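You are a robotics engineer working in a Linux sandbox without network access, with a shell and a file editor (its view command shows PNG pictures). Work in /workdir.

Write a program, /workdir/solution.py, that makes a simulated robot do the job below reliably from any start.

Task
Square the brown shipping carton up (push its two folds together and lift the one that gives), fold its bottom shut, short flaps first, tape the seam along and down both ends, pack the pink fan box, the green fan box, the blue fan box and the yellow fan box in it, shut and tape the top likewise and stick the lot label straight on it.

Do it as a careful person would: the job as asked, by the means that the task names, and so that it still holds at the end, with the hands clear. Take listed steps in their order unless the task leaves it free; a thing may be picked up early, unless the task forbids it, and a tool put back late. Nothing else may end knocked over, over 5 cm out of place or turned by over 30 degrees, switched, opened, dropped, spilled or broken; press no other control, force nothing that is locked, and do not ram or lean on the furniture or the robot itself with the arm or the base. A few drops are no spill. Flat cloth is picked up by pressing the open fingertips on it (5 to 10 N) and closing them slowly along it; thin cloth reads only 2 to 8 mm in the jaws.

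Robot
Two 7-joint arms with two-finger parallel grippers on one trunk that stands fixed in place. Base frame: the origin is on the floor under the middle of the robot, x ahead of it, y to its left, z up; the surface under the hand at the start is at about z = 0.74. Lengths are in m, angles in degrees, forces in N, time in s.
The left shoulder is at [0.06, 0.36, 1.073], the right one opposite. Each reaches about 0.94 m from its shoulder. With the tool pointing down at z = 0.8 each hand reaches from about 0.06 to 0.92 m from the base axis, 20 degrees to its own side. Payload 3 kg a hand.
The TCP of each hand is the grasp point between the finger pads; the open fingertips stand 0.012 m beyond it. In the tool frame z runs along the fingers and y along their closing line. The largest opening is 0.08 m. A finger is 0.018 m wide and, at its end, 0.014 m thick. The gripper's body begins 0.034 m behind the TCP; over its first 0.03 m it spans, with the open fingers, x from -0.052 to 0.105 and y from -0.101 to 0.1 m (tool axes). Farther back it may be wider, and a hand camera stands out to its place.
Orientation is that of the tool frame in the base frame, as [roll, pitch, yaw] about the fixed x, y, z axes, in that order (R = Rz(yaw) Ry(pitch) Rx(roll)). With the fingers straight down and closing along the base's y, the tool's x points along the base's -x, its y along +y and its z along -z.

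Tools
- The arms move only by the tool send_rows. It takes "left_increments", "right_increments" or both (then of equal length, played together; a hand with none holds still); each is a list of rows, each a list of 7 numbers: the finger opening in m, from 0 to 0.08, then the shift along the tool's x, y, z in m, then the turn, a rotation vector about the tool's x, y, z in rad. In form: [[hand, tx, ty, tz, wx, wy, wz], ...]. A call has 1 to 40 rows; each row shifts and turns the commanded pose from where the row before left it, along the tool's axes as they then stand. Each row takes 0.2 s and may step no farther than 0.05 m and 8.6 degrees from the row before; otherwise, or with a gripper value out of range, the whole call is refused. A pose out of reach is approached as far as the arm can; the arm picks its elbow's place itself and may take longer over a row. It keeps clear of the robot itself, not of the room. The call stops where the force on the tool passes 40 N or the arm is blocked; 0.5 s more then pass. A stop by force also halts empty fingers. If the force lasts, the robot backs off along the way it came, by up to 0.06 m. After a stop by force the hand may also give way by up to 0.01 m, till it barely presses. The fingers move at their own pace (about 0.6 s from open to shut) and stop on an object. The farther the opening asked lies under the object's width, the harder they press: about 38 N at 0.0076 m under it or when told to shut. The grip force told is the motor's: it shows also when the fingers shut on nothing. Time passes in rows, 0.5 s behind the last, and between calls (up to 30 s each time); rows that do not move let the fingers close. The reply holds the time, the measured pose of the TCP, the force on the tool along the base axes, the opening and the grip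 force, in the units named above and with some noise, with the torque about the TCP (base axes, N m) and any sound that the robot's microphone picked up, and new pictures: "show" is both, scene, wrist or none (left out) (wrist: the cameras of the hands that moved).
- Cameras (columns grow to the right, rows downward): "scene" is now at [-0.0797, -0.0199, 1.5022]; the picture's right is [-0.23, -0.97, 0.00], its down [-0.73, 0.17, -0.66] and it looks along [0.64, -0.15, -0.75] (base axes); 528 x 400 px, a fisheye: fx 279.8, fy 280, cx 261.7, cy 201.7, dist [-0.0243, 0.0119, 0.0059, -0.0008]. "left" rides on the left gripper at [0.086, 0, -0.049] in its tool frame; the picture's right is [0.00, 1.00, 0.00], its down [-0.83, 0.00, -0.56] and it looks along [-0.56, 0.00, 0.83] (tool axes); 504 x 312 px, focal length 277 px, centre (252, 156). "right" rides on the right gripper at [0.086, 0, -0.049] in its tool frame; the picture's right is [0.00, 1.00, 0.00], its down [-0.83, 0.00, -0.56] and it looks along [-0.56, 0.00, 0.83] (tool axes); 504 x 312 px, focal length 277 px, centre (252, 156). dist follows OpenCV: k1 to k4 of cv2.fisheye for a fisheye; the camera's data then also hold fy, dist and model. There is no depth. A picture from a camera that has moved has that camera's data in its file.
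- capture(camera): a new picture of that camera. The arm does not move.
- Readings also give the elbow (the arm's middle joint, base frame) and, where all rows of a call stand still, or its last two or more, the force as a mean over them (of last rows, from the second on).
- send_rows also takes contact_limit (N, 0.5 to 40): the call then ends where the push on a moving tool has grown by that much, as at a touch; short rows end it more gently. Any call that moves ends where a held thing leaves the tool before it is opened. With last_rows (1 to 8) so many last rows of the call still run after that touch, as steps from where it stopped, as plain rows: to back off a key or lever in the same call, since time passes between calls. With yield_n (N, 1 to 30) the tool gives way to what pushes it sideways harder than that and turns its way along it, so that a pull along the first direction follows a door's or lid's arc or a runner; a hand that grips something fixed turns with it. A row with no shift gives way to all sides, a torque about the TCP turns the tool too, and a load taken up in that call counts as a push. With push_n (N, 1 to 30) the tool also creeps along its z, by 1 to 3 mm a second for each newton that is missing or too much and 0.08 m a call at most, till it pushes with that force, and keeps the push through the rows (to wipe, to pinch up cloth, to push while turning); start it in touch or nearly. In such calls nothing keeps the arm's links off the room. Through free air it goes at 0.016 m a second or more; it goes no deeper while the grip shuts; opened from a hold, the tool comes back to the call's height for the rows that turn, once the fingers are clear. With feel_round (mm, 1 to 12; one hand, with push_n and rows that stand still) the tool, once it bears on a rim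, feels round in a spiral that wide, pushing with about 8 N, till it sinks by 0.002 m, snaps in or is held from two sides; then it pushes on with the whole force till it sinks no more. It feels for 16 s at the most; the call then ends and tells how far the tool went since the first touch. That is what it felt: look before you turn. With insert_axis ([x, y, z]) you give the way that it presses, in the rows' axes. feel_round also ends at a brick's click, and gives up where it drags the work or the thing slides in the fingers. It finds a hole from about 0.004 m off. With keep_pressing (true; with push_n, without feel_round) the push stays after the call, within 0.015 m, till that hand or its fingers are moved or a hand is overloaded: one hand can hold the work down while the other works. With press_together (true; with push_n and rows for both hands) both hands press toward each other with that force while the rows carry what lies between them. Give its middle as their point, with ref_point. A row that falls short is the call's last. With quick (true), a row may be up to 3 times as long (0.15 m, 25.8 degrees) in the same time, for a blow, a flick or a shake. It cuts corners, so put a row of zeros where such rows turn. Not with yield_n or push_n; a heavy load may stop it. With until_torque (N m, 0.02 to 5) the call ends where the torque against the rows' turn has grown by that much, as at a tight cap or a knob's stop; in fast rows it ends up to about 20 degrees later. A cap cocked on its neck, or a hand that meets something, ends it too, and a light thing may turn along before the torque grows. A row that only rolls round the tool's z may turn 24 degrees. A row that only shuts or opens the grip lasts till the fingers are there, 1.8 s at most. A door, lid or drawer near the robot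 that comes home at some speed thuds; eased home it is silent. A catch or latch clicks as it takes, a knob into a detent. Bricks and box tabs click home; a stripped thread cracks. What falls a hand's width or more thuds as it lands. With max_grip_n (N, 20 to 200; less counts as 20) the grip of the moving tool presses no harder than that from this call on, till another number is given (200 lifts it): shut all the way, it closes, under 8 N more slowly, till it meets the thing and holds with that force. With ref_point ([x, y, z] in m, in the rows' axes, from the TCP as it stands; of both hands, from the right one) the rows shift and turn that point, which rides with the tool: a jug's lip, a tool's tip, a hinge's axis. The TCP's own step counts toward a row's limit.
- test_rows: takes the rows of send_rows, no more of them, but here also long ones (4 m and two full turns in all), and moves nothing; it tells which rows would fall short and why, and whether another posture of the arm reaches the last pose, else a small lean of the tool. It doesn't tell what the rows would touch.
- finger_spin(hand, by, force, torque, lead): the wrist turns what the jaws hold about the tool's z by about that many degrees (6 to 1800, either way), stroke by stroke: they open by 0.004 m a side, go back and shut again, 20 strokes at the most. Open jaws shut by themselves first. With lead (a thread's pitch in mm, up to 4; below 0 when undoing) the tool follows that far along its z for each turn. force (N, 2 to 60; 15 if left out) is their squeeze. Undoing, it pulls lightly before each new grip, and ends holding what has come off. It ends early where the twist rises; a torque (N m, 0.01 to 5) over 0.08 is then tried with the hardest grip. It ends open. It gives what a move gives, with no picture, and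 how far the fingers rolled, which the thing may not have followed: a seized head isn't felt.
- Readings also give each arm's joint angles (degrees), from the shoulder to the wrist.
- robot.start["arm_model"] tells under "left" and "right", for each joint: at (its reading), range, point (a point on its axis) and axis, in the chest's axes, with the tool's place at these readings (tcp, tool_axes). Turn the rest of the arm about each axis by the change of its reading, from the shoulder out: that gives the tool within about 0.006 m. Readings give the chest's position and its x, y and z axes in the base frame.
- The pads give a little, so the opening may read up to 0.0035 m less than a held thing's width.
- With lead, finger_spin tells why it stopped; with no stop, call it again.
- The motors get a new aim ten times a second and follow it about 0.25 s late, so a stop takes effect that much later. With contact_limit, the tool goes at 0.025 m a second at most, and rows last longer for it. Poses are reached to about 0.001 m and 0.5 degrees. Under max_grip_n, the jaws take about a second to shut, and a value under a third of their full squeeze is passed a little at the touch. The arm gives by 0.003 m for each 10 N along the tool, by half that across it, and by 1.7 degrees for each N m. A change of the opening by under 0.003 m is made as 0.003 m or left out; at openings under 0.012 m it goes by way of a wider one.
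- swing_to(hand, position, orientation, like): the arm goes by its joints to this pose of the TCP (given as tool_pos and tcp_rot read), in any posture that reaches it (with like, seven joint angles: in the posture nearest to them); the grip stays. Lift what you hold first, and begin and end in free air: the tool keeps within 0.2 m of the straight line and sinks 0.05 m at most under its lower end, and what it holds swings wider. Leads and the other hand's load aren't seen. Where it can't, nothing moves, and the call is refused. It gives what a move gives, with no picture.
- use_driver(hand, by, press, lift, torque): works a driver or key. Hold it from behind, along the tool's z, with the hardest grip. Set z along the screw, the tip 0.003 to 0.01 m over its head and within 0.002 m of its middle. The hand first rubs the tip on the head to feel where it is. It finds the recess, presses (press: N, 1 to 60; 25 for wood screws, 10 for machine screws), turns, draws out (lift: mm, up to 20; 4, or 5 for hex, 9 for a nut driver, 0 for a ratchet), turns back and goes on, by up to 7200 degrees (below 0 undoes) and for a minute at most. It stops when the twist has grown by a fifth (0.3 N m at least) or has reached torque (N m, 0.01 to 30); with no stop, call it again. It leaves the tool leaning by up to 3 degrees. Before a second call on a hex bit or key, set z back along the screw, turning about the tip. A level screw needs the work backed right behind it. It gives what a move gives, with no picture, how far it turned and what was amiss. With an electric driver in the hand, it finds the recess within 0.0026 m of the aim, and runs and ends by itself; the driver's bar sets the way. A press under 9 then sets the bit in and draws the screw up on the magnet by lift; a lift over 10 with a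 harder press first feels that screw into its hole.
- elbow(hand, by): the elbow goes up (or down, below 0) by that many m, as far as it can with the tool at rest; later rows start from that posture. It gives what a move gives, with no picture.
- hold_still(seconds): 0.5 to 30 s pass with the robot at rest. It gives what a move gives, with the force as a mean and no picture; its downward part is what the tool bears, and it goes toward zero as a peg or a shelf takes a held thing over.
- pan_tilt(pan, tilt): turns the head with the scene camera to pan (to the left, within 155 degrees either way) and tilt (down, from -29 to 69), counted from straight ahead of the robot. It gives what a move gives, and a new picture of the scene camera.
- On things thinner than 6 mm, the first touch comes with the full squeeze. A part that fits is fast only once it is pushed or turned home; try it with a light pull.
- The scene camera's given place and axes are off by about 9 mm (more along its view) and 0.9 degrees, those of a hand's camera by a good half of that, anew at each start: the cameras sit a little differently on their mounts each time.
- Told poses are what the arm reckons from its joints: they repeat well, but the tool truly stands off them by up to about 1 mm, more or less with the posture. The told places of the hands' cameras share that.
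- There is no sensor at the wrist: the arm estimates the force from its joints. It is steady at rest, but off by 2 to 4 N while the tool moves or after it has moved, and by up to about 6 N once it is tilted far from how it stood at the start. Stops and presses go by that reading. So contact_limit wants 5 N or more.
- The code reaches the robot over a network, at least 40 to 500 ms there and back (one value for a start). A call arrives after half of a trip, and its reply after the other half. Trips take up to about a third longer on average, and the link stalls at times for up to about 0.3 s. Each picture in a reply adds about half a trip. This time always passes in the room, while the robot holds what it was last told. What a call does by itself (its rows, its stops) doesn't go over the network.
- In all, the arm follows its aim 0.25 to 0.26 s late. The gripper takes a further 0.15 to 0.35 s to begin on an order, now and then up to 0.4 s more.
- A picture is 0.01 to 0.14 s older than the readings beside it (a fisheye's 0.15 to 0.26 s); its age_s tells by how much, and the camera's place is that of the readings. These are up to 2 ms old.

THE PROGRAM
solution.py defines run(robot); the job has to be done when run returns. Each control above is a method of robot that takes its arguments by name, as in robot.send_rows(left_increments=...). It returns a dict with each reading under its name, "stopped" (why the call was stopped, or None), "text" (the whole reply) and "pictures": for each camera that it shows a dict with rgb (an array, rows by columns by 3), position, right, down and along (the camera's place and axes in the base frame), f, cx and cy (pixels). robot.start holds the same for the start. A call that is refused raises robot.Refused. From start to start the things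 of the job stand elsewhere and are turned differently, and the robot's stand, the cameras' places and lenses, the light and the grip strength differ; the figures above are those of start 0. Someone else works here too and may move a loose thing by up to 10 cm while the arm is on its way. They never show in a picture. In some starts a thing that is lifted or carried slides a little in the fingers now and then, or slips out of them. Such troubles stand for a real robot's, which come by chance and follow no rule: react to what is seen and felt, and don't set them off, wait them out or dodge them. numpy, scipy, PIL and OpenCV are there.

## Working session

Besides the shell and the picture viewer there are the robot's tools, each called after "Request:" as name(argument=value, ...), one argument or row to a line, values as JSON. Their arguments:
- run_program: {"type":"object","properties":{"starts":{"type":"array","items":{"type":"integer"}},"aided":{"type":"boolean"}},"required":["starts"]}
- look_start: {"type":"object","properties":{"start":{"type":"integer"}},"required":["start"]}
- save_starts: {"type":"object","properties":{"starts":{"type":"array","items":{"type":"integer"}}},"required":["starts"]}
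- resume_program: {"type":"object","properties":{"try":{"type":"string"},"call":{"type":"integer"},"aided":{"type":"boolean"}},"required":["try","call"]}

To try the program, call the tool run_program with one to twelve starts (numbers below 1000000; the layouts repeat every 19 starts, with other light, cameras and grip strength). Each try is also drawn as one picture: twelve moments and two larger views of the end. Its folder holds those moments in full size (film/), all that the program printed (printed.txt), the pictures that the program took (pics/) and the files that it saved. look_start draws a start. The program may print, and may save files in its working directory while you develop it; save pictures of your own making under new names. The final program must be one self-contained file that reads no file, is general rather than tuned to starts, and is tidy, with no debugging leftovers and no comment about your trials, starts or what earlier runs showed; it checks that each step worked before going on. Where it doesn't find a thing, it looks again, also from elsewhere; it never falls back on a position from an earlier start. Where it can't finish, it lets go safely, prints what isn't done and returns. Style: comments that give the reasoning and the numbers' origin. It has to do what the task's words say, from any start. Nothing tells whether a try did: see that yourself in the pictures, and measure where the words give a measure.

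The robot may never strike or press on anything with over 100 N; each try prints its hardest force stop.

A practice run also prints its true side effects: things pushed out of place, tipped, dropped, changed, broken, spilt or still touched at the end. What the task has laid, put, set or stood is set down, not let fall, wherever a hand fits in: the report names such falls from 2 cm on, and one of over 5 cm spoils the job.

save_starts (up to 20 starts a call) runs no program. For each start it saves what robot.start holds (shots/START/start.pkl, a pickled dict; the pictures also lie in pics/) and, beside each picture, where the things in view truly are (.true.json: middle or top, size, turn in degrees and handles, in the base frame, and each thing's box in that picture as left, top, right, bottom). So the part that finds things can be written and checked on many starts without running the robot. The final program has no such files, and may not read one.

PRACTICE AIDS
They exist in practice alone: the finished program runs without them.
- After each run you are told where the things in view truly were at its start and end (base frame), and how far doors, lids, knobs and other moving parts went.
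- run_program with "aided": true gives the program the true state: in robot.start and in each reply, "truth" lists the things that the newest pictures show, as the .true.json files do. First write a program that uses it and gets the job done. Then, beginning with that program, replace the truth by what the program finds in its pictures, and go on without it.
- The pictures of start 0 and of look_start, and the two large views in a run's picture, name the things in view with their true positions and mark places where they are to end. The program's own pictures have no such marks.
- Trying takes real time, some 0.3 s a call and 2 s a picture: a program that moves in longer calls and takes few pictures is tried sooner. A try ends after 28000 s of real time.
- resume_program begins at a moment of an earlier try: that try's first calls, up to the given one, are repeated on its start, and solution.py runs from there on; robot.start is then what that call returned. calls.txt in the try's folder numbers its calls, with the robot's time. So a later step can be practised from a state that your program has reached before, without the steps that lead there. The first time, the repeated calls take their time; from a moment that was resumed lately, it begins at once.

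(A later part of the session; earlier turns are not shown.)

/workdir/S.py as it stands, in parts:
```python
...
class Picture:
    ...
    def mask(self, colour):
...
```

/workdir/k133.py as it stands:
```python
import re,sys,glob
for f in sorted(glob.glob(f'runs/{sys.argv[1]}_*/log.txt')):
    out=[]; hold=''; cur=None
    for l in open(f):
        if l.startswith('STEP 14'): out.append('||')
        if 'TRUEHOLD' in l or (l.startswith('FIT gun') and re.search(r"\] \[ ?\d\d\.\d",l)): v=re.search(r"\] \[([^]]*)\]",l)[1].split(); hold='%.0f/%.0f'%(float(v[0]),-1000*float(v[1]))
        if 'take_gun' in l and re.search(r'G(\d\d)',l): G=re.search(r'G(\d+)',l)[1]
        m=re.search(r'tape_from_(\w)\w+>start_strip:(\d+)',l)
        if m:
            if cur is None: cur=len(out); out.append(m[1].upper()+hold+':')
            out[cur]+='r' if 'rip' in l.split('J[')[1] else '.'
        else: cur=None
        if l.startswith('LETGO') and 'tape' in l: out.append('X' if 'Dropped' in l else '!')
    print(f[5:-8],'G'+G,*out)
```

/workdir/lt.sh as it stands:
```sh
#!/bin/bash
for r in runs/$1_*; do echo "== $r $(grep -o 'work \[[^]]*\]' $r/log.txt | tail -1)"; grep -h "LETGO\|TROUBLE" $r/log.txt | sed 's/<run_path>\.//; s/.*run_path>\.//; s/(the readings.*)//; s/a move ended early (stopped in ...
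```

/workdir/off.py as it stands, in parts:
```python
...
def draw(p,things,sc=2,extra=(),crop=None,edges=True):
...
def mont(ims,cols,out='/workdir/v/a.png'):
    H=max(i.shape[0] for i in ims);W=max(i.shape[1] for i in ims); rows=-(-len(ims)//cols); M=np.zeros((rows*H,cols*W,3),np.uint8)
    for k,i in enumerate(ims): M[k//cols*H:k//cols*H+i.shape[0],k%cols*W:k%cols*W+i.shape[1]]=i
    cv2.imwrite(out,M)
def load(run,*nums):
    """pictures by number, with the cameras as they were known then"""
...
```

Request:
run_program(
  starts=[160,173,161,171,179,180,181,182,183,184,185,186],
  aided=true,
)

```text
start 160: the program ran to its end; ended at 2867 s after 1415 calls; force stops 0; side effects: none; picture: runs/143_start160/film.png
truly, at the start (base frame, m): pink fan box middle [0.654, -0.113, 0.759], turned -179.0 degrees; brown shipping carton inside top [0.594, -0.313, 0.828], turned -75.0 degrees; green fan box middle [0.506, -0.038, 0.759], turned -13.0 degrees; blue fan box middle [0.622, 0.086, 0.759], turned -164.0 degrees; yellow fan box middle [0.821, 0.072, 0.759], turned -160.0 degrees; lot label middle [0.786, -0.105, 0.815], turned -74.0 degrees; brown shipping carton front bottom flap middle [0.546, -0.325, 0.742], turned to 0.0 degrees (shut 90.0, open 0.0); brown shipping carton left bottom flap middle [0.541, -0.29, 0.749], turned to 0.0 degrees (shut 90.0, open 0.0); brown shipping carton back bottom flap middle [0.589, -0.49, 0.752], turned to 0.0 degrees (shut 90.0, open 0.0); brown shipping carton left wall middle [0.628, -0.268, 0.749], turned to 2.0 degrees (shut 90.0, open 0.0); brown shipping carton back wall middle [0.679, -0.466, 0.752], turned to 178.0 degrees (shut 90.0, open 0.0); brown shipping carton left top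 flap middle [0.715, -0.245, 0.749], turned to 0.0 degrees (shut 90.0, open 0.0); brown shipping carton front top flap middle [0.728, -0.278, 0.742], turned to 0.0 degrees (shut 90.0, open 0.0); brown shipping carton back top flap middle [0.77, -0.443, 0.752], turned to 0.0 degrees (shut 90.0, open 0.0); propeller middle [0.667, 0.765, 0.752], turned -90.0 degrees; red tape gun middle [0.685, -0.677, 0.769], turned -3.0 degrees
truly, at the end (base frame, m): brown shipping carton middle [0.621, 0.023, 0.792], turned -117.0 degrees; lot label middle [0.58, 0.038, 0.845], turned 153.0 degrees; brown shipping carton left top flap middle [0.58, 0.129, 0.839], turned to 89.9 degrees (shut 90.0, open 0.0)
truly, parts that move: brown shipping carton front bottom flap turns from 90 (shut) to 0 (open) degrees: 0 at the start, 0 to 90.3 on the way, 90.1 at the end; brown shipping carton left bottom flap turns from 90 (shut) to 0 (open) degrees: 0 at the start, 0 to 151.8 on the way, 89.8 at the end; brown shipping carton back bottom flap turns from 90 (shut) to 0 (open) degrees: 0 at the start, 0 to 90.3 on the way, 90 at the end; brown shipping carton left wall turns from 90 (shut) to 0 (open) degrees: 2 at the start, 2 to 135 on the way, 88.1 at the end; brown shipping carton back wall turns from 90 (shut) to 0 (open) degrees: 178 at the start, 45 to 178 on the way, 91.9 at the end; brown shipping carton left top flap turns from 90 (shut) to 0 (open) degrees: 0 at the start, 0 to 92.7 on the way, 89.9 at the end; brown shipping carton front top flap turns from 90 (shut) to 0 (open) degrees: 0 at the start, -0.7 to 90.3 on the way, 90.2 at the end; brown shipping carton back top flap turns from 90 (shut) to 0 (open) degrees: 0 at the start, -0.3 to 90.3 on the way, 90.1 at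 the end
Trying again because a move ended early (stopped in row 20 (right hand): the held thing left the tool; the commanded pose is now the measured one).
Trying again because a move ended early (stopped in row 32 (right hand): the held thing left the tool; the commanded pose is now the measured one).
Trying again because a move ended early (stopped in row 4 (right hand): the held thing left the tool; the commanded pose is now the measured one).
all steps done 2866.6

start 173: the program ran to its end; ended at 2118 s after 1044 calls; force stops 0; side effects: none; picture: runs/143_start173/film.png
truly, at the start (base frame, m): pink fan box middle [0.568, -0.053, 0.759], turned 172.0 degrees; brown shipping carton inside top [0.655, -0.262, 0.828], turned -89.0 degrees; green fan box middle [0.562, 0.035, 0.759], turned -10.0 degrees; blue fan box middle [0.627, 0.206, 0.759], turned -40.0 degrees; yellow fan box middle [0.84, 0.186, 0.759], turned -49.0 degrees; lot label middle [0.775, 0.002, 0.815], turned -65.0 degrees; brown shipping carton left bottom flap middle [0.609, -0.228, 0.749], turned to 0.0 degrees (shut 90.0, open 0.0); brown shipping carton front bottom flap middle [0.606, -0.263, 0.742], turned to 0.0 degrees (shut 90.0, open 0.0); brown shipping carton left wall middle [0.699, -0.226, 0.749], turned to 2.0 degrees (shut 90.0, open 0.0); brown shipping carton back bottom flap middle [0.61, -0.433, 0.752], turned to 0.0 degrees (shut 90.0, open 0.0); label feeder middle [0.799, 0.013, 0.777], turned -65.0 degrees; brown shipping carton back wall middle [0.704, -0.431, 0.752], turned to 178.0 degrees (shut 90.0, open 0.0); brown shipping carton left top flap middle [0.789, -0.224, 0.749], turned to 0.0 degrees (shut 90.0, open 0.0); brown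 shipping carton front top flap middle [0.794, -0.259, 0.742], turned to 0.0 degrees (shut 90.0, open 0.0); brown shipping carton back top flap middle [0.798, -0.429, 0.752], turned to 0.0 degrees (shut 90.0, open 0.0)
truly, at the end (base frame, m): brown shipping carton middle [0.665, -0.316, 0.792], turned -93.0 degrees; lot label middle [0.536, -0.319, 0.845], turned 178.0 degrees; brown shipping carton right top flap middle [0.574, -0.392, 0.839], turned to 89.7 degrees (shut 90.0, open 0.0); brown shipping carton right wall middle [0.573, -0.435, 0.792], turned to 88.5 degrees (shut 90.0, open 0.0); brown shipping carton back top flap middle [0.535, -0.314, 0.843], turned to 90.0 degrees (shut 90.0, open 0.0)
truly, parts that move: brown shipping carton left bottom flap turns from 90 (shut) to 0 (open) degrees: 0 at the start, 0 to 149.4 on the way, 89.8 at the end; brown shipping carton front bottom flap turns from 90 (shut) to 0 (open) degrees: 0 at the start, 0 to 90.3 on the way, 90.1 at the end; brown shipping carton left wall turns from 90 (shut) to 0 (open) degrees: 2 at the start, 2 to 134.7 on the way, 88.5 at the end; brown shipping carton back bottom flap turns from 90 (shut) to 0 (open) degrees: 0 at the start, 0 to 90.4 on the way, 90.1 at the end; brown shipping carton back wall turns from 90 (shut) to 0 (open) degrees: 178 at the start, 45.3 to 178 on the way, 91.5 at the end; brown shipping carton left top flap turns from 90 (shut) to 0 (open) degrees: 0 at the start, 0 to 95 on the way, 89.7 at the end; brown shipping carton front top flap turns from 90 (shut) to 0 (open) degrees: 0 at the start, 0 to 90.3 on the way, 90 at the end; brown shipping carton back top flap turns from 90 (shut) to 0 (open) degrees: 0 at the start, 0 to 90.3 on the way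, 90 at the end
Trying again because a move ended early (stopped in row 15 (right hand): the held thing left the tool; the commanded pose is now the measured one).
Trying again because a move ended early (stopped in row 7 (right hand): the held thing left the tool; the commanded pose is now the measured one).
all steps done 2118.4

start 161: the program ran to its end; ended at 1291 s after 620 calls; force stops 0; side effects: none; picture: runs/143_start161/film.png
truly, at the start (base frame, m): brown shipping carton middle [0.595, -0.135, 0.742], turned -90.0 degrees; pink fan box middle [0.56, 0.065, 0.759], turned 0.0 degrees; brown shipping carton inside top [0.55, -0.135, 0.828], turned -90.0 degrees; green fan box middle [0.56, 0.143, 0.759], turned 2.0 degrees; blue fan box middle [0.563, 0.295, 0.759], turned -121.0 degrees; yellow fan box middle [0.692, 0.221, 0.759], turned 57.0 degrees; lot label middle [0.745, 0.08, 0.815], turned -90.0 degrees; brown shipping carton back wall middle [0.595, -0.305, 0.752], turned to 178.0 degrees (shut 90.0, open 0.0); brown shipping carton back top flap middle [0.689, -0.305, 0.752], turned to 0.0 degrees (shut 90.0, open 0.0); brown shipping carton back bottom flap middle [0.501, -0.305, 0.752], turned to 0.0 degrees (shut 90.0, open 0.0); brown shipping carton front top flap middle [0.689, -0.135, 0.742], turned to 0.0 degrees (shut 90.0, open 0.0); brown shipping carton left top flap middle [0.685, -0.1, 0.749], turned to 0.0 degrees (shut 90.0, open 0.0); brown shipping carton left wall middle [0.595, -0.1, 0.749], turned to 2.0 degrees (shut 90.0, open 0.0); brown shipping carton front bottom flap middle [0.501, -0.135, 0.742], turned to 0.0 degrees (shut 90.0, open 0.0); brown shipping carton left bottom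 flap middle [0.505, -0.1, 0.749], turned to 0.0 degrees (shut 90.0, open 0.0); red tape gun middle [0.639, -0.561, 0.769], turned 10.0 degrees
truly, at the end (base frame, m): brown shipping carton middle [0.628, -0.212, 0.792], turned -98.0 degrees; lot label middle [0.582, -0.212, 0.845], turned 171.0 degrees
truly, parts that move: brown shipping carton back wall turns from 90 (shut) to 0 (open) degrees: 178 at the start, 45.2 to 178 on the way, 91.5 at the end; brown shipping carton back top flap turns from 90 (shut) to 0 (open) degrees: 0 at the start, -0.4 to 90.3 on the way, 90.2 at the end; brown shipping carton back bottom flap turns from 90 (shut) to 0 (open) degrees: 0 at the start, 0 to 90.3 on the way, 90 at the end; brown shipping carton front top flap turns from 90 (shut) to 0 (open) degrees: 0 at the start, 0 to 90.3 on the way, 90.2 at the end; brown shipping carton left top flap turns from 90 (shut) to 0 (open) degrees: 0 at the start, 0 to 94 on the way, 89.9 at the end; brown shipping carton left wall turns from 90 (shut) to 0 (open) degrees: 2 at the start, 2 to 134.8 on the way, 88.5 at the end; brown shipping carton front bottom flap turns from 90 (shut) to 0 (open) degrees: 0 at the start, 0 to 90.3 on the way, 90.1 at the end; brown shipping carton left bottom flap turns from 90 (shut) to 0 (open) degrees: 0 at the start, 0 to 149.2 on the way, 89.8 at the end
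all steps done 1291.4

start 171: the program ran to its end; ended at 1476 s after 714 calls; force stops 0; side effects: none; picture: runs/143_start171/film.png
truly, at the start (base frame, m): pink fan box middle [0.613, -0.118, 0.759], turned -167.0 degrees; brown shipping carton inside top [0.474, -0.298, 0.828], turned -88.0 degrees; green fan box middle [0.51, -0.023, 0.759], turned 9.0 degrees; blue fan box middle [0.646, 0.09, 0.759], turned 178.0 degrees; yellow fan box middle [0.855, 0.087, 0.759], turned -49.0 degrees; lot label middle [0.762, -0.162, 0.815], turned -75.0 degrees; brown shipping carton back wall middle [0.526, -0.466, 0.752], turned to 178.0 degrees (shut 90.0, open 0.0); brown shipping carton back bottom flap middle [0.432, -0.47, 0.752], turned to 0.0 degrees (shut 90.0, open 0.0); brown shipping carton back top flap middle [0.62, -0.462, 0.752], turned to 0.0 degrees (shut 90.0, open 0.0); brown shipping carton left wall middle [0.517, -0.261, 0.749], turned to 2.0 degrees (shut 90.0, open 0.0); brown shipping carton front bottom flap middle [0.425, -0.3, 0.742], turned to 0.0 degrees (shut 90.0, open 0.0); brown shipping carton front top flap middle [0.612, -0.292, 0.742], turned to 0.0 degrees (shut 90.0, open 0.0); brown shipping carton left bottom flap middle [0.427, -0.265, 0.749], turned to 0.0 degrees (shut 90.0, open 0.0); brown shipping carton left top flap middle [0.607, -0.257, 0.749], turned to 0.0 degrees (shut 90.0, open 0.0); label feeder middle [0.787, -0.156, 0.777], turned -75.0 degrees
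truly, at the end (base frame, m): brown shipping carton middle [0.65, 0.025, 0.792], turned -103.0 degrees; lot label middle [0.605, 0.028, 0.845], turned 168.0 degrees
truly, parts that move: brown shipping carton back wall turns from 90 (shut) to 0 (open) degrees: 178 at the start, 46.5 to 178 on the way, 92.1 at the end; brown shipping carton back bottom flap turns from 90 (shut) to 0 (open) degrees: 0 at the start, 0 to 90.3 on the way, 90 at the end; brown shipping carton back top flap turns from 90 (shut) to 0 (open) degrees: 0 at the start, -0.3 to 90.3 on the way, 90.2 at the end; brown shipping carton left wall turns from 90 (shut) to 0 (open) degrees: 2 at the start, 2 to 133.5 on the way, 87.9 at the end; brown shipping carton front bottom flap turns from 90 (shut) to 0 (open) degrees: 0 at the start, 0 to 90.3 on the way, 90.1 at the end; brown shipping carton front top flap turns from 90 (shut) to 0 (open) degrees: 0 at the start, 0 to 90.3 on the way, 90.2 at the end; brown shipping carton left bottom flap turns from 90 (shut) to 0 (open) degrees: 0 at the start, 0 to 150 on the way, 89.8 at the end; brown shipping carton left top flap turns from 90 (shut) to 0 (open) degrees: 0 at the start, 0 to 94.9 on the way, 89.9 at the end
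all steps done 1476.2

start 179: the program ran to its end; ended at 2522 s after 1127 calls; force stops 0; side effects: none; picture: runs/143_start179/film.png
truly, at the start (base frame, m): pink fan box middle [0.654, -0.112, 0.759], turned -179.0 degrees; brown shipping carton inside top [0.594, -0.313, 0.828], turned -75.0 degrees; green fan box middle [0.506, -0.037, 0.759], turned -13.0 degrees; blue fan box middle [0.622, 0.087, 0.759], turned -164.0 degrees; yellow fan box middle [0.821, 0.072, 0.759], turned -160.0 degrees; lot label middle [0.786, -0.105, 0.815], turned -74.0 degrees; brown shipping carton left bottom flap middle [0.541, -0.29, 0.749], turned to 0.0 degrees (shut 90.0, open 0.0); brown shipping carton left wall middle [0.628, -0.267, 0.749], turned to 2.0 degrees (shut 90.0, open 0.0); brown shipping carton front bottom flap middle [0.546, -0.325, 0.742], turned to 0.0 degrees (shut 90.0, open 0.0); brown shipping carton left top flap middle [0.715, -0.245, 0.749], turned to 0.0 degrees (shut 90.0, open 0.0); brown shipping carton back bottom flap middle [0.589, -0.489, 0.752], turned to 0.0 degrees (shut 90.0, open 0.0); brown shipping carton back wall middle [0.68, -0.466, 0.752], turned to 178.0 degrees (shut 90.0, open 0.0); brown shipping carton front top flap middle [0.728, -0.278, 0.742], turned to 0.0 degrees (shut 90.0, open 0.0); brown shipping carton back top flap middle [0.77, -0.442, 0.752], turned to 0.0 degrees (shut 90.0, open 0.0); label feeder middle [0.811, -0.097, 0.777], turned -74.0 degrees
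truly, at the end (base frame, m): brown shipping carton middle [0.623, 0.024, 0.792], turned -116.0 degrees; lot label middle [0.579, 0.035, 0.845], turned 154.0 degrees; brown shipping carton left top flap middle [0.58, 0.13, 0.839], turned to 89.9 degrees (shut 90.0, open 0.0)
truly, parts that move: brown shipping carton left bottom flap turns from 90 (shut) to 0 (open) degrees: 0 at the start, 0 to 150.4 on the way, 89.7 at the end; brown shipping carton left wall turns from 90 (shut) to 0 (open) degrees: 2 at the start, 2 to 134.3 on the way, 88.3 at the end; brown shipping carton front bottom flap turns from 90 (shut) to 0 (open) degrees: 0 at the start, 0 to 90.3 on the way, 90.1 at the end; brown shipping carton left top flap turns from 90 (shut) to 0 (open) degrees: 0 at the start, 0 to 96.4 on the way, 89.9 at the end; brown shipping carton back bottom flap turns from 90 (shut) to 0 (open) degrees: 0 at the start, 0 to 90.4 on the way, 90 at the end; brown shipping carton back wall turns from 90 (shut) to 0 (open) degrees: 178 at the start, 45.7 to 178 on the way, 91.7 at the end; brown shipping carton front top flap turns from 90 (shut) to 0 (open) degrees: 0 at the start, 0 to 90.3 on the way, 90.2 at the end; brown shipping carton back top flap turns from 90 (shut) to 0 (open) degrees: 0 at the start, -0.3 to 90.3 on the way, 90.1 at the end
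Trying again because a move ended early (stopped in row 6 (right hand): the held thing left the tool; the commanded pose is now the measured one).
Trying again because a move ended early (stopped in row 8 (right hand): the held thing left the tool; the commanded pose is now the measured one).
all steps done 2522.3

start 180: the program ran to its end; ended at 1551 s after 666 calls; force stops 0; side effects: none; picture: runs/143_start180/film.png
truly, at the start (base frame, m): pink fan box middle [0.56, 0.065, 0.759], turned 0.0 degrees; brown shipping carton inside top [0.55, -0.135, 0.828], turned -90.0 degrees; green fan box middle [0.56, 0.143, 0.759], turned 2.0 degrees; blue fan box middle [0.563, 0.295, 0.759], turned -121.0 degrees; yellow fan box middle [0.692, 0.221, 0.759], turned 57.0 degrees; lot label middle [0.745, 0.08, 0.815], turned -90.0 degrees; brown shipping carton front top flap middle [0.689, -0.135, 0.742], turned to 0.0 degrees (shut 90.0, open 0.0); brown shipping carton back top flap middle [0.689, -0.305, 0.752], turned to 0.0 degrees (shut 90.0, open 0.0); brown shipping carton left top flap middle [0.685, -0.1, 0.749], turned to 0.0 degrees (shut 90.0, open 0.0); brown shipping carton back wall middle [0.595, -0.305, 0.752], turned to 178.0 degrees (shut 90.0, open 0.0); brown shipping carton left wall middle [0.595, -0.1, 0.749], turned to 2.0 degrees (shut 90.0, open 0.0); brown shipping carton front bottom flap middle [0.501, -0.135, 0.742], turned to 0.0 degrees (shut 90.0, open 0.0); brown shipping carton left bottom flap middle [0.505, -0.1, 0.749], turned to 0.0 degrees (shut 90.0, open 0.0); brown shipping carton back bottom flap middle [0.501, -0.305, 0.752], turned to 0.0 degrees (shut 90.0, open 0.0); leaflet middle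 [0.989, -0.25, 0.873], turned -90.0 degrees; label feeder middle [0.771, 0.08, 0.777], turned -90.0 degrees
truly, at the end (base frame, m): brown shipping carton middle [0.639, -0.205, 0.792], turned -96.0 degrees; lot label middle [0.594, -0.212, 0.845], turned 174.0 degrees
truly, parts that move: brown shipping carton front top flap turns from 90 (shut) to 0 (open) degrees: 0 at the start, 0 to 90.3 on the way, 90.2 at the end; brown shipping carton back top flap turns from 90 (shut) to 0 (open) degrees: 0 at the start, -0.3 to 90.3 on the way, 90.2 at the end; brown shipping carton left top flap turns from 90 (shut) to 0 (open) degrees: 0 at the start, 0 to 93.7 on the way, 89.9 at the end; brown shipping carton back wall turns from 90 (shut) to 0 (open) degrees: 178 at the start, 46.8 to 178 on the way, 91.9 at the end; brown shipping carton left wall turns from 90 (shut) to 0 (open) degrees: 2 at the start, 2 to 133.2 on the way, 88.1 at the end; brown shipping carton front bottom flap turns from 90 (shut) to 0 (open) degrees: 0 at the start, 0 to 90.3 on the way, 90.1 at the end; brown shipping carton left bottom flap turns from 90 (shut) to 0 (open) degrees: 0 at the start, 0 to 148.6 on the way, 89.7 at the end; brown shipping carton back bottom flap turns from 90 (shut) to 0 (open) degrees: 0 at the start, 0 to 90.3 on the way, 90 at the end
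all steps done 1551.0

start 181: the program ran to its end; ended at 1537 s after 644 calls; force stops 0; side effects: none; picture: runs/143_start181/film.png
truly, at the start (base frame, m): pink fan box middle [0.534, -0.033, 0.759], turned 8.0 degrees; brown shipping carton inside top [0.56, -0.258, 0.828], turned -100.0 degrees; green fan box middle [0.661, 0.0, 0.759], turned -80.0 degrees; blue fan box middle [0.557, 0.18, 0.759], turned 121.0 degrees; yellow fan box middle [0.754, 0.171, 0.759], turned -128.0 degrees; lot label middle [0.773, -0.068, 0.815], turned -107.0 degrees; brown shipping carton front bottom flap middle [0.511, -0.249, 0.742], turned to 0.0 degrees (shut 90.0, open 0.0); brown shipping carton left bottom flap middle [0.521, -0.215, 0.749], turned to 0.0 degrees (shut 90.0, open 0.0); brown shipping carton back bottom flap middle [0.483, -0.417, 0.752], turned to 0.0 degrees (shut 90.0, open 0.0); brown shipping carton left wall middle [0.61, -0.23, 0.749], turned to 2.0 degrees (shut 90.0, open 0.0); brown shipping carton back wall middle [0.576, -0.433, 0.752], turned to 178.0 degrees (shut 90.0, open 0.0); brown shipping carton left top flap middle [0.698, -0.245, 0.749], turned to 0.0 degrees (shut 90.0, open 0.0); brown shipping carton front top flap middle [0.696, -0.281, 0.742], turned to 0.0 degrees (shut 90.0, open 0.0); brown shipping carton back top flap middle [0.668, -0.448, 0.752], turned to 0.0 degrees (shut 90.0, open 0.0); label feeder middle [0.798, -0.076, 0.777], turned -107.0 degrees
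truly, at the end (base frame, m): brown shipping carton middle [0.624, -0.301, 0.792], turned -102.0 degrees; lot label middle [0.58, -0.299, 0.845], turned 167.0 degrees; brown shipping carton right top flap middle [0.522, -0.361, 0.839], turned to 89.9 degrees (shut 90.0, open 0.0); brown shipping carton right wall middle [0.513, -0.403, 0.792], turned to 88.5 degrees (shut 90.0, open 0.0)
truly, parts that move: brown shipping carton front bottom flap turns from 90 (shut) to 0 (open) degrees: 0 at the start, 0 to 90.3 on the way, 90.1 at the end; brown shipping carton left bottom flap turns from 90 (shut) to 0 (open) degrees: 0 at the start, 0 to 149.2 on the way, 89.8 at the end; brown shipping carton back bottom flap turns from 90 (shut) to 0 (open) degrees: 0 at the start, 0 to 90.3 on the way, 90 at the end; brown shipping carton left wall turns from 90 (shut) to 0 (open) degrees: 2 at the start, 2 to 134.4 on the way, 88.5 at the end; brown shipping carton back wall turns from 90 (shut) to 0 (open) degrees: 178 at the start, 45.6 to 178 on the way, 91.5 at the end; brown shipping carton left top flap turns from 90 (shut) to 0 (open) degrees: 0 at the start, 0 to 94.5 on the way, 89.9 at the end; brown shipping carton front top flap turns from 90 (shut) to 0 (open) degrees: 0 at the start, 0 to 90.3 on the way, 90.2 at the end; brown shipping carton back top flap turns from 90 (shut) to 0 (open) degrees: 0 at the start, -0.8 to 90.3 on the way, 90.2 at the end
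all steps done 1536.6

start 182: the program ran to its end; ended at 1440 s after 686 calls; force stops 0; side effects: none; picture: runs/143_start182/film.png
truly, at the start (base frame, m): brown shipping carton middle [0.556, -0.142, 0.742], turned -72.0 degrees; pink fan box middle [0.527, 0.043, 0.759], turned 14.0 degrees; brown shipping carton inside top [0.513, -0.155, 0.829], turned -72.0 degrees; green fan box middle [0.532, 0.174, 0.759], turned -177.0 degrees; blue fan box middle [0.536, 0.272, 0.759], turned -157.0 degrees; yellow fan box middle [0.693, 0.316, 0.759], turned -75.0 degrees; lot label middle [0.727, 0.063, 0.815], turned -76.0 degrees; brown shipping carton back wall middle [0.607, -0.304, 0.752], turned to 178.0 degrees (shut 90.0, open 0.0); brown shipping carton back bottom flap middle [0.517, -0.332, 0.752], turned to 0.0 degrees (shut 90.0, open 0.0); brown shipping carton left wall middle [0.545, -0.108, 0.749], turned to 2.0 degrees (shut 90.0, open 0.0); brown shipping carton front bottom flap middle [0.466, -0.17, 0.742], turned to 0.0 degrees (shut 90.0, open 0.0); brown shipping carton left bottom flap middle [0.459, -0.136, 0.749], turned to 0.0 degrees (shut 90.0, open 0.0); brown shipping carton back top flap middle [0.696, -0.276, 0.752], turned to 0.0 degrees (shut 90.0, open 0.0); brown shipping carton front top flap middle [0.645, -0.114, 0.742], turned to 0.0 degrees (shut 90.0, open 0.0); brown shipping carton left top flap middle [0.631, -0.081, 0.749], turned to 0.0 degrees (shut 90.0, open 0.0); label feeder middle [0.753, 0.07, 0.777], turned -76.0 degrees
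truly, at the end (base frame, m): brown shipping carton middle [0.603, -0.233, 0.792], turned -97.0 degrees; lot label middle [0.56, -0.238, 0.845], turned 173.0 degrees; brown shipping carton right top flap middle [0.505, -0.303, 0.839], turned to 89.9 degrees (shut 90.0, open 0.0)
truly, parts that move: brown shipping carton back wall turns from 90 (shut) to 0 (open) degrees: 178 at the start, 45 to 178 on the way, 91.8 at the end; brown shipping carton back bottom flap turns from 90 (shut) to 0 (open) degrees: 0 at the start, 0 to 90.3 on the way, 90 at the end; brown shipping carton left wall turns from 90 (shut) to 0 (open) degrees: 2 at the start, 2 to 135 on the way, 88.2 at the end; brown shipping carton front bottom flap turns from 90 (shut) to 0 (open) degrees: 0 at the start, 0 to 90.4 on the way, 90.1 at the end; brown shipping carton left bottom flap turns from 90 (shut) to 0 (open) degrees: 0 at the start, 0 to 152.9 on the way, 89.8 at the end; brown shipping carton back top flap turns from 90 (shut) to 0 (open) degrees: 0 at the start, 0 to 90.3 on the way, 90.2 at the end; brown shipping carton front top flap turns from 90 (shut) to 0 (open) degrees: 0 at the start, -1.1 to 90.3 on the way, 90.2 at the end; brown shipping carton left top flap turns from 90 (shut) to 0 (open) degrees: 0 at the start, 0 to 93.9 on the way, 89.9 at the end
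all steps done 1439.8

start 183: the program ran to its end; ended at 1793 s after 821 calls; force stops 0; side effects: none; picture: runs/143_start183/film.png
truly, at the start (base frame, m): pink fan box middle [0.439, 0.101, 0.759], turned 125.0 degrees; brown shipping carton inside top [0.43, -0.242, 0.828], turned -73.0 degrees; green fan box middle [0.473, -0.032, 0.759], turned -13.0 degrees; blue fan box middle [0.6, 0.217, 0.759], turned -1.0 degrees; yellow fan box middle [0.758, 0.126, 0.759], turned -173.0 degrees; lot label middle [0.706, -0.044, 0.815], turned -118.0 degrees; brown shipping carton left top flap middle [0.549, -0.168, 0.749], turned to 0.0 degrees (shut 90.0, open 0.0); brown shipping carton front top flap middle [0.563, -0.201, 0.742], turned to 0.0 degrees (shut 90.0, open 0.0); brown shipping carton left wall middle [0.463, -0.195, 0.749], turned to 2.0 degrees (shut 90.0, open 0.0); brown shipping carton back top flap middle [0.613, -0.363, 0.752], turned to 0.0 degrees (shut 90.0, open 0.0); brown shipping carton back wall middle [0.523, -0.391, 0.752], turned to 178.0 degrees (shut 90.0, open 0.0); brown shipping carton left bottom flap middle [0.377, -0.222, 0.749], turned to 0.0 degrees (shut 90.0, open 0.0); brown shipping carton front bottom flap middle [0.383, -0.256, 0.742], turned to 0.0 degrees (shut 90.0, open 0.0); brown shipping carton back bottom flap middle [0.434, -0.419, 0.752], turned to 0.0 degrees (shut 90.0, open 0.0); label feeder middle [0.729, -0.057, 0.777], turned -118.0 degrees; leaflet middle [0.931, -0.337, 0.873], turned -89.0 degrees
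truly, at the end (base frame, m): brown shipping carton middle [0.603, -0.265, 0.792], turned -97.0 degrees; lot label middle [0.558, -0.27, 0.845], turned 173.0 degrees; brown shipping carton right top flap middle [0.506, -0.335, 0.839], turned to 89.9 degrees (shut 90.0, open 0.0); brown shipping carton right wall middle [0.502, -0.378, 0.792], turned to 88.4 degrees (shut 90.0, open 0.0)
truly, parts that move: brown shipping carton left top flap turns from 90 (shut) to 0 (open) degrees: 0 at the start, 0 to 94 on the way, 89.9 at the end; brown shipping carton front top flap turns from 90 (shut) to 0 (open) degrees: 0 at the start, 0 to 90.3 on the way, 90.2 at the end; brown shipping carton left wall turns from 90 (shut) to 0 (open) degrees: 2 at the start, 2 to 134 on the way, 88.4 at the end; brown shipping carton back top flap turns from 90 (shut) to 0 (open) degrees: 0 at the start, -0.2 to 90.3 on the way, 90.2 at the end; brown shipping carton back wall turns from 90 (shut) to 0 (open) degrees: 178 at the start, 46 to 178 on the way, 91.6 at the end; brown shipping carton left bottom flap turns from 90 (shut) to 0 (open) degrees: 0 at the start, 0 to 149.9 on the way, 89.8 at the end; brown shipping carton front bottom flap turns from 90 (shut) to 0 (open) degrees: 0 at the start, 0 to 90.3 on the way, 90.1 at the end; brown shipping carton back bottom flap turns from 90 (shut) to 0 (open) degrees: 0 at the start, 0 to 90.4 on the way, 90 at the end
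Trying again because the tape gun has slipped out.
all steps done 1792.4

start 184: the program ran to its end; ended at 1681 s after 706 calls; force stops 0; side effects: none; picture: runs/143_start184/film.png
truly, at the start (base frame, m): brown shipping carton middle [0.595, -0.17, 0.742], turned -85.0 degrees; pink fan box middle [0.485, 0.046, 0.759], turned 6.0 degrees; brown shipping carton inside top [0.55, -0.174, 0.828], turned -85.0 degrees; green fan box middle [0.468, 0.143, 0.759], turned -6.0 degrees; blue fan box middle [0.524, 0.286, 0.759], turned -111.0 degrees; yellow fan box middle [0.699, 0.214, 0.759], turned 10.0 degrees; lot label middle [0.683, 0.089, 0.815], turned -79.0 degrees; brown shipping carton left wall middle [0.592, -0.135, 0.749], turned to 2.0 degrees (shut 90.0, open 0.0); brown shipping carton left bottom flap middle [0.502, -0.142, 0.749], turned to 0.0 degrees (shut 90.0, open 0.0); label feeder middle [0.708, 0.094, 0.777], turned -79.0 degrees; brown shipping carton front bottom flap middle [0.501, -0.178, 0.742], turned to 0.0 degrees (shut 90.0, open 0.0); brown shipping carton left top flap middle [0.682, -0.127, 0.749], turned to 0.0 degrees (shut 90.0, open 0.0); brown shipping carton front top flap middle [0.688, -0.162, 0.742], turned to 0.0 degrees (shut 90.0, open 0.0); brown shipping carton back wall middle [0.609, -0.339, 0.752], turned to 178.0 degrees (shut 90.0, open 0.0); brown shipping carton back bottom flap middle [0.516, -0.347, 0.752], turned to 0.0 degrees (shut 90.0, open 0.0); brown shipping carton back top flap middle [0.703, -0.331, 0.752], turned to 0.0 degrees (shut 90.0, open 0.0)
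truly, at the end (base frame, m): brown shipping carton middle [0.581, -0.204, 0.792], turned -96.0 degrees; lot label middle [0.532, -0.209, 0.845], turned 174.0 degrees
truly, parts that move: brown shipping carton left wall turns from 90 (shut) to 0 (open) degrees: 2 at the start, 2 to 133.9 on the way, 88.5 at the end; brown shipping carton left bottom flap turns from 90 (shut) to 0 (open) degrees: 0 at the start, 0 to 150.1 on the way, 89.7 at the end; brown shipping carton front bottom flap turns from 90 (shut) to 0 (open) degrees: 0 at the start, 0 to 90.3 on the way, 90.1 at the end; brown shipping carton left top flap turns from 90 (shut) to 0 (open) degrees: 0 at the start, 0 to 94.1 on the way, 89.9 at the end; brown shipping carton front top flap turns from 90 (shut) to 0 (open) degrees: 0 at the start, 0 to 90.3 on the way, 90.2 at the end; brown shipping carton back wall turns from 90 (shut) to 0 (open) degrees: 178 at the start, 46.1 to 178 on the way, 91.5 at the end; brown shipping carton back bottom flap turns from 90 (shut) to 0 (open) degrees: 0 at the start, 0 to 90.3 on the way, 90 at the end; brown shipping carton back top flap turns from 90 (shut) to 0 (open) degrees: 0 at the start, -0.6 to 90.3 on the way, 90.2 at the end
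Trying again because the tape does not stick.
all steps done 1680.8

start 185: the program ran to its end; ended at 686 s after 375 calls; force stops 0; side effects: none; picture: runs/143_start185/film.png
truly, at the start (base frame, m): brown shipping carton middle [0.595, -0.135, 0.742], turned -90.0 degrees; pink fan box middle [0.593, 0.056, 0.759], turned 149.0 degrees; brown shipping carton inside top [0.55, -0.135, 0.828], turned -90.0 degrees; green fan box middle [0.796, 0.265, 0.759], turned -15.0 degrees; blue fan box middle [0.485, 0.261, 0.759], turned -62.0 degrees; yellow fan box middle [0.62, 0.31, 0.759], turned 162.0 degrees; lot label middle [0.745, 0.08, 0.815], turned -90.0 degrees; brown shipping carton back wall middle [0.595, -0.305, 0.752], turned to 178.0 degrees (shut 90.0, open 0.0); brown shipping carton back top flap middle [0.689, -0.305, 0.752], turned to 0.0 degrees (shut 90.0, open 0.0); brown shipping carton front top flap middle [0.689, -0.135, 0.742], turned to 0.0 degrees (shut 90.0, open 0.0); brown shipping carton left wall middle [0.595, -0.1, 0.749], turned to 2.0 degrees (shut 90.0, open 0.0); brown shipping carton left top flap middle [0.685, -0.1, 0.749], turned to 0.0 degrees (shut 90.0, open 0.0); brown shipping carton back bottom flap middle [0.501, -0.305, 0.752], turned to 0.0 degrees (shut 90.0, open 0.0); brown shipping carton front bottom flap middle [0.501, -0.135, 0.742], turned to 0.0 degrees (shut 90.0, open 0.0); brown shipping carton left bottom flap middle [0.505, -0.1, 0.749], turned to 0.0 degrees (shut 90.0, open 0.0); leaflet middle [0.989, -0.25, 0.873], turned -90.0 degrees
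truly, at the end (base frame, m): brown shipping carton middle [0.464, -0.186, 0.876], turned -93.0 degrees; pink fan box middle [0.778, 0.379, 0.759], turned -180.0 degrees; green fan box middle [0.796, 0.265, 0.759], turned -15.0 degrees; blue fan box middle [0.485, 0.261, 0.759], turned -62.0 degrees; yellow fan box middle [0.62, 0.31, 0.759], turned 162.0 degrees; lot label middle [0.745, 0.08, 0.815], turned -90.0 degrees; brown shipping carton right wall middle [0.545, -0.311, 0.876], turned to 90.5 degrees (shut 90.0, open 0.0); brown shipping carton right bottom flap middle [0.546, -0.268, 0.922], turned to 92.1 degrees (shut 90.0, open 0.0)
truly, parts that move: brown shipping carton back wall turns from 90 (shut) to 0 (open) degrees: 178 at the start, 46 to 178 on the way, 89.5 at the end; brown shipping carton back top flap turns from 90 (shut) to 0 (open) degrees: 0 at the start, 0 to 1.9 on the way, 1.3 at the end; brown shipping carton front top flap turns from 90 (shut) to 0 (open) degrees: 0 at the start, 0 to 1.1 on the way, 0.4 at the end; brown shipping carton left wall turns from 90 (shut) to 0 (open) degrees: 2 at the start, 2 to 134 on the way, 90.5 at the end; brown shipping carton left top flap turns from 90 (shut) to 0 (open) degrees: 0 at the start, 0 to 0 on the way, 0 at the end; brown shipping carton back bottom flap turns from 90 (shut) to 0 (open) degrees: 0 at the start, 0 to 81.9 on the way, 47.7 at the end; brown shipping carton front bottom flap turns from 90 (shut) to 0 (open) degrees: 0 at the start, 0 to 80.1 on the way, 46.5 at the end; brown shipping carton left bottom flap turns from 90 (shut) to 0 (open) degrees: 0 at the start, 0 to 147.3 on the way, 89.5 at the end
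Trying again because a move ended early (stopped in row 4 (right hand): the held thing left the tool; the commanded pose is now the measured one).
Trying again because there is no room for the fingers at the tape gun.
Trying again because there is no room for the fingers at the tape gun.
Trying again because there is no room for the fingers at the tape gun.
TROUBLE in 5 tape the bottom : there is no room for the fingers at the tape gun

start 186: the program ran to its end; ended at 1732 s after 773 calls; force stops 0; side effects: none; picture: runs/143_start186/film.png
truly, at the start (base frame, m): brown shipping carton middle [0.591, -0.252, 0.742], turned -81.0 degrees; pink fan box middle [0.693, -0.043, 0.759], turned -171.0 degrees; brown shipping carton inside top [0.547, -0.259, 0.828], turned -81.0 degrees; green fan box middle [0.694, 0.048, 0.759], turned 2.0 degrees; blue fan box middle [0.597, 0.21, 0.759], turned 145.0 degrees; yellow fan box middle [0.844, 0.184, 0.759], turned 107.0 degrees; lot label middle [0.833, -0.04, 0.815], turned -93.0 degrees; brown shipping carton back wall middle [0.618, -0.42, 0.752], turned to 178.0 degrees (shut 90.0, open 0.0); brown shipping carton back bottom flap middle [0.525, -0.435, 0.752], turned to 0.0 degrees (shut 90.0, open 0.0); brown shipping carton back top flap middle [0.71, -0.406, 0.752], turned to 0.0 degrees (shut 90.0, open 0.0); brown shipping carton left wall middle [0.586, -0.218, 0.749], turned to 2.0 degrees (shut 90.0, open 0.0); brown shipping carton front bottom flap middle [0.499, -0.267, 0.742], turned to 0.0 degrees (shut 90.0, open 0.0); brown shipping carton front top flap middle [0.684, -0.238, 0.742], turned to 0.0 degrees (shut 90.0, open 0.0); brown shipping carton left bottom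 flap middle [0.497, -0.232, 0.749], turned to 0.0 degrees (shut 90.0, open 0.0); brown shipping carton left top flap middle [0.675, -0.204, 0.749], turned to 0.0 degrees (shut 90.0, open 0.0); red tape gun middle [0.722, -0.604, 0.769], turned 25.0 degrees
truly, at the end (base frame, m): brown shipping carton middle [0.673, -0.297, 0.792], turned -98.0 degrees; lot label middle [0.543, -0.287, 0.845], turned 173.0 degrees; brown shipping carton right top flap middle [0.575, -0.366, 0.839], turned to 89.9 degrees (shut 90.0, open 0.0)
truly, parts that move: brown shipping carton back wall turns from 90 (shut) to 0 (open) degrees: 178 at the start, 45.5 to 178 on the way, 91.9 at the end; brown shipping carton back bottom flap turns from 90 (shut) to 0 (open) degrees: 0 at the start, 0 to 90.3 on the way, 90 at the end; brown shipping carton back top flap turns from 90 (shut) to 0 (open) degrees: 0 at the start, 0 to 90.3 on the way, 90.2 at the end; brown shipping carton left wall turns from 90 (shut) to 0 (open) degrees: 2 at the start, 2 to 134.5 on the way, 88.1 at the end; brown shipping carton front bottom flap turns from 90 (shut) to 0 (open) degrees: 0 at the start, 0 to 90.3 on the way, 90.1 at the end; brown shipping carton front top flap turns from 90 (shut) to 0 (open) degrees: 0 at the start, -0.5 to 90.3 on the way, 90.2 at the end; brown shipping carton left bottom flap turns from 90 (shut) to 0 (open) degrees: 0 at the start, 0 to 153.2 on the way, 89.8 at the end; brown shipping carton left top flap turns from 90 (shut) to 0 (open) degrees: 0 at the start, 0 to 94.2 on the way, 89.9 at the end
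all steps done 1732.2
```

```bash
cd /workdir; ./lt.sh 143; grep -h "^FALLEN\|^TOW\|^RIGHT\|^DRAW\|^MAKEWAY" runs/143_start185/log.txt | cut -c1-200 | head -5; grep -B4 -m1 "^LETGO" runs/143_start185/log.txt | cut -c1-200; python k133.py 143 | cut -c1-220
```

```text
== runs/143_start160 work [ 0.5676 -0.18   80.    ]
LETGO Dropped: row 20 (right hand): the held thing left the tool ['tape:2495', 'tape_from_right:2467', 'move:591']
LETGO Dropped: row 32 (right hand): the held thing left the tool ['tape:2495', 'tape_from_right:2474', 'move:591']
LETGO Dropped: row 4 (right hand): the held thing left the tool ['tape:2497', 'return_gun:2377', 'carry:1789']
== runs/143_start161 work [ 0.548 -0.2   85.   ]
== runs/143_start171 work [ 0.568 -0.18  80.   ]
== runs/143_start173 work [ 0.5796 -0.18   90.    ]
LETGO Dropped: row 15 (right hand): the held thing left the tool ['tape:2495', 'tape_from_left:2453', 'move:591']
LETGO Dropped: row 7 (right hand): the held thing left the tool ['tape:2497', 'return_gun:2377', 'carry:1789']
== runs/143_start179 work [ 0.5696 -0.18   80.    ]
LETGO Dropped: row 6 (right hand): the held thing left the tool ['tape:2495', 'tape_from_right:2467', 'move:591']
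LETGO Dropped: row 8 (right hand): the held thing left the tool ['tape:2495', 'tape_from_right:2471', 'start_strip:2440']
== runs/143_start180 work [ 0.548 -0.2   85.   ]
== runs/143_start181 work [ 0.568 -0.18  80.   ]
== runs/143_start182 work [ 0.52 -0.18 85.  ]
== runs/143_start183 work [ 0.52 -0.2  85.  ]
LETGO Dropped: the tape gun has slipped out ['tape:2486', 'pick_gun:2295']
== runs/143_start184 work [ 0.496 -0.2   85.   ]
LETGO Trouble: the tape does not stick ['tape:2495', 'tape_from_right:2471', 'start_strip:2448']
== runs/143_start185 work [ 0.548 -0.2   85.   ]
LETGO Dropped: row 4 (right hand): the held thing left the tool ['tape:2487', 'measure_hold:2363', 'carry:1789']
LETGO Trouble: there is no room for the fingers at the tape gun ['tape:2480', 'recover_gun:2355', 'fetch_gun:2339']
LETGO Trouble: there is no room for the fingers at the tape gun ['tape:2480', 'recover_gun:2355', 'fetch_gun:2339']
LETGO Trouble: there is no room for the fingers at the tape gun ['tape:2480', 'recover_gun:2355', 'fetch_gun:2339']
LETGO Trouble: there is no room for the fingers at the tape gun ['tape:2480', 'recover_gun:2355', 'fetch_gun:2339']
TROUBLE there is no room for the fingers at the tape gun
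== runs/143_start186 work [ 0.598 -0.16  85.   ]
FALLEN ['p042_scene'] [ 0.56  -0.175  0.909] handle [ 0.538 -0.265  0.903] z [ 0.97 -0.25  0.07] | true [0.693, -0.342, 0.767] [[0.599, -0.331, 0.761]] 3.0 176
FALLEN ['p057_scene'] [ 0.578 -0.216  0.838] handle [ 0.599 -0.289  0.785] z [-0.75 -0.52  0.41] | true [0.693, -0.342, 0.767] [[0.599, -0.331, 0.761]] 3.0 176
FALLEN ['p072_scene'] [ 0.577 -0.22   0.847] handle [ 0.602 -0.295  0.797] z [-0.57 -0.58  0.58] | true [0.693, -0.342, 0.767] [[0.599, -0.331, 0.761]] 3.0 176
FALLEN ['p087_scene'] [ 0.579 -0.213  0.844] handle [ 0.602 -0.289  0.796] z [-0.74 -0.51  0.44] | true [0.693, -0.342, 0.767] [[0.599, -0.331, 0.761]] 3.0 176
  345.3 send_ pick_gun>take_gun:2277 R [ 0.731 -0.564  1.013] F[-2 -2 -1] o0.022 J[-21  23   4  99   7  46 -33]  G36 
  346.8 send_ pick_gun>take_gun:2278 R [ 0.73  -0.564  1.064] F[-1 -2 -4] o0.022 J[-21  21   4  95   7  52 -32]   
  347.5 send_ measure_hold>carry:1783 R [ 0.73  -0.564  1.063] F[-1 -2 -4] o0.022 J[-21  21   4  95   7  52 -32]   
  348.8 send_ measure_hold>carry:1789 R [ 0.652 -0.532  1.063] F[-2 -1  2] o0.000 J[-25   8   7 113  12  51 -56]   STOP stopped in row 4 (right hand): the held thing left the tool; the commanded pose 
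LETGO <run_path>.Dropped: a move ended early (stopped in row 4 (right hand): the held thing left the tool; the commanded pose is now the measured one) ['tape:2487', 'measure_hold:2363', 'carry:1789']
143_start160 G20 L85/129:.rr.r X R85/129:.rr..r X R84/130:.rr.r || L83/130:.rr...r X R84/130:.rrr
143_start161 G29 L84/131:.rr...r R84/135:.rr....r || L84/131:.rr....r R85/136:.rr....r
143_start171 G27 L85/128:.rr..r R85/134:.rr...r || L86/128:.rr....r R87/133:.rr....r
143_start173 G21 X L83/129:.rr.r R86/139:.rrr || L83/129:.rrr R87/139:.rr.r X
143_start179 G43 L85/129:.rr...r X R85/129:. X R81/129:.rr..r || L85/129:.rr....r R85/131:.rr....r
143_start180 G21 L83/131:.rr..r R83/131:.rr..r || L82/130:.rr...r R85/138:.r..r
143_start181 G24 L83/130:.rr..r R84/138:.rr..r || L83/131:.rr....r R84/137:.rr...r
143_start182 G28 L85/128:.rr....r R85/133:.rr...r || L84/128:.rr...r R85/133:.rr...r
143_start183 G41 X L83/129:.rr...r R83/132:.rr....r || L82/130:.rr...r R83/133:.rr...r
143_start184 G21 L82/129:.rr..r R86/138:.rr.r || L84/130:.rr.r R86/139:.rr......... !
143_start185 G36 X ! ! ! !
143_start186 G22 L82/131:.rr..r R82/131:.rr.r || L82/131:.rr..r R82/130:.rr.r
```

View /workdir/runs/143_start185/film.png

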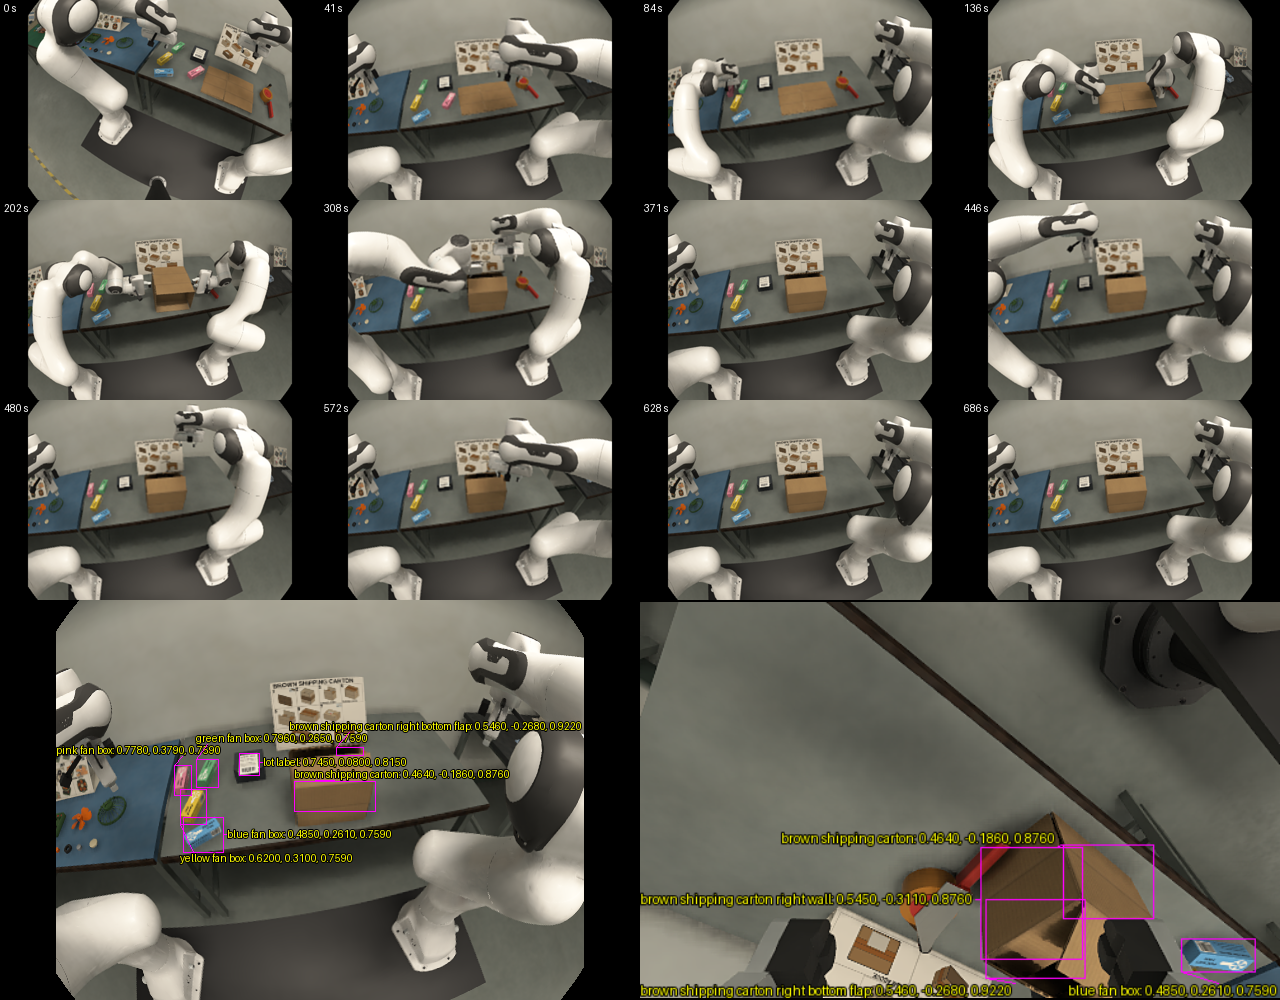

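```bash
cd /workdir && cat > k146.py <<'E'
from off import *
import sys
ps=load(sys.argv[1],*range(int(sys.argv[2]),int(sys.argv[2])+11)); ims=[]
for p in ps:
    im=draw(p,[],1); m=p.mask('gun'); im[m]=(0,255,0); im[p.mask('red')]=(255,0,255); ims.append(im)
mont(ims,4)
E
python k146.py 143_start185 42; sed -n '/^def bare_parts/,$p' src/d_things.py; sed -n '/^def made_up/,/^def find_table/p' src/d_things.py
```

```text
def bare_parts(spot, top, leg, pictures):
    """Which of the seam and the ends, down to `leg`, lack tape. Its colour is 1.9 times as saturated as the card's.

    A highlight bleaches it, but then it is brighter. Each place counts with the picture that shows it best.
    """
    middle, e, f = axes(spot, top)
    places = [("seam", middle + e * along, Z) for along in np.linspace(-0.11, 0.11, 12)]
    places += [(f"{hand} end", middle + side * e * HALF_LENGTH - Z * depth, side * e)
               for hand, side in SIDE.items() for depth in np.arange(0.013, leg, 0.019)]

    def taped(point, normal, picture):
        points = point + f * np.add.outer((-0.009, 0.009, -0.05, 0.05), (-0.005, 0, 0.005))[..., None]
        if unit(picture.data["position"] - point) @ normal < 0.2 or picture.sample(picture.clear, points).min() < 1:
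            return False
        chroma, bright = (picture.sample(image, points).mean(1) for image in (abs(picture.chroma), picture.bright + 1))
        return any(level[:2].min() > 1.13 * level[2:].max() for level in (chroma / bright, bright))

    return {part for part, *where in places if not any(taped(*where, picture) for picture in pictures)}
def made_up(stance, spot, flaps=(0, 0, 0, 0), skew=0):
    return Thing("card", lambda values: carton_quads(stance, values), (*spot, skew, *flaps), (0.05, 0.05, 20, 5, 8, 8, 8, 8))


# ---------------------------------------------------------------- finding them on the table

CELL = 0.004  # about a pixel of the head's camera


def find_table(picture):
```

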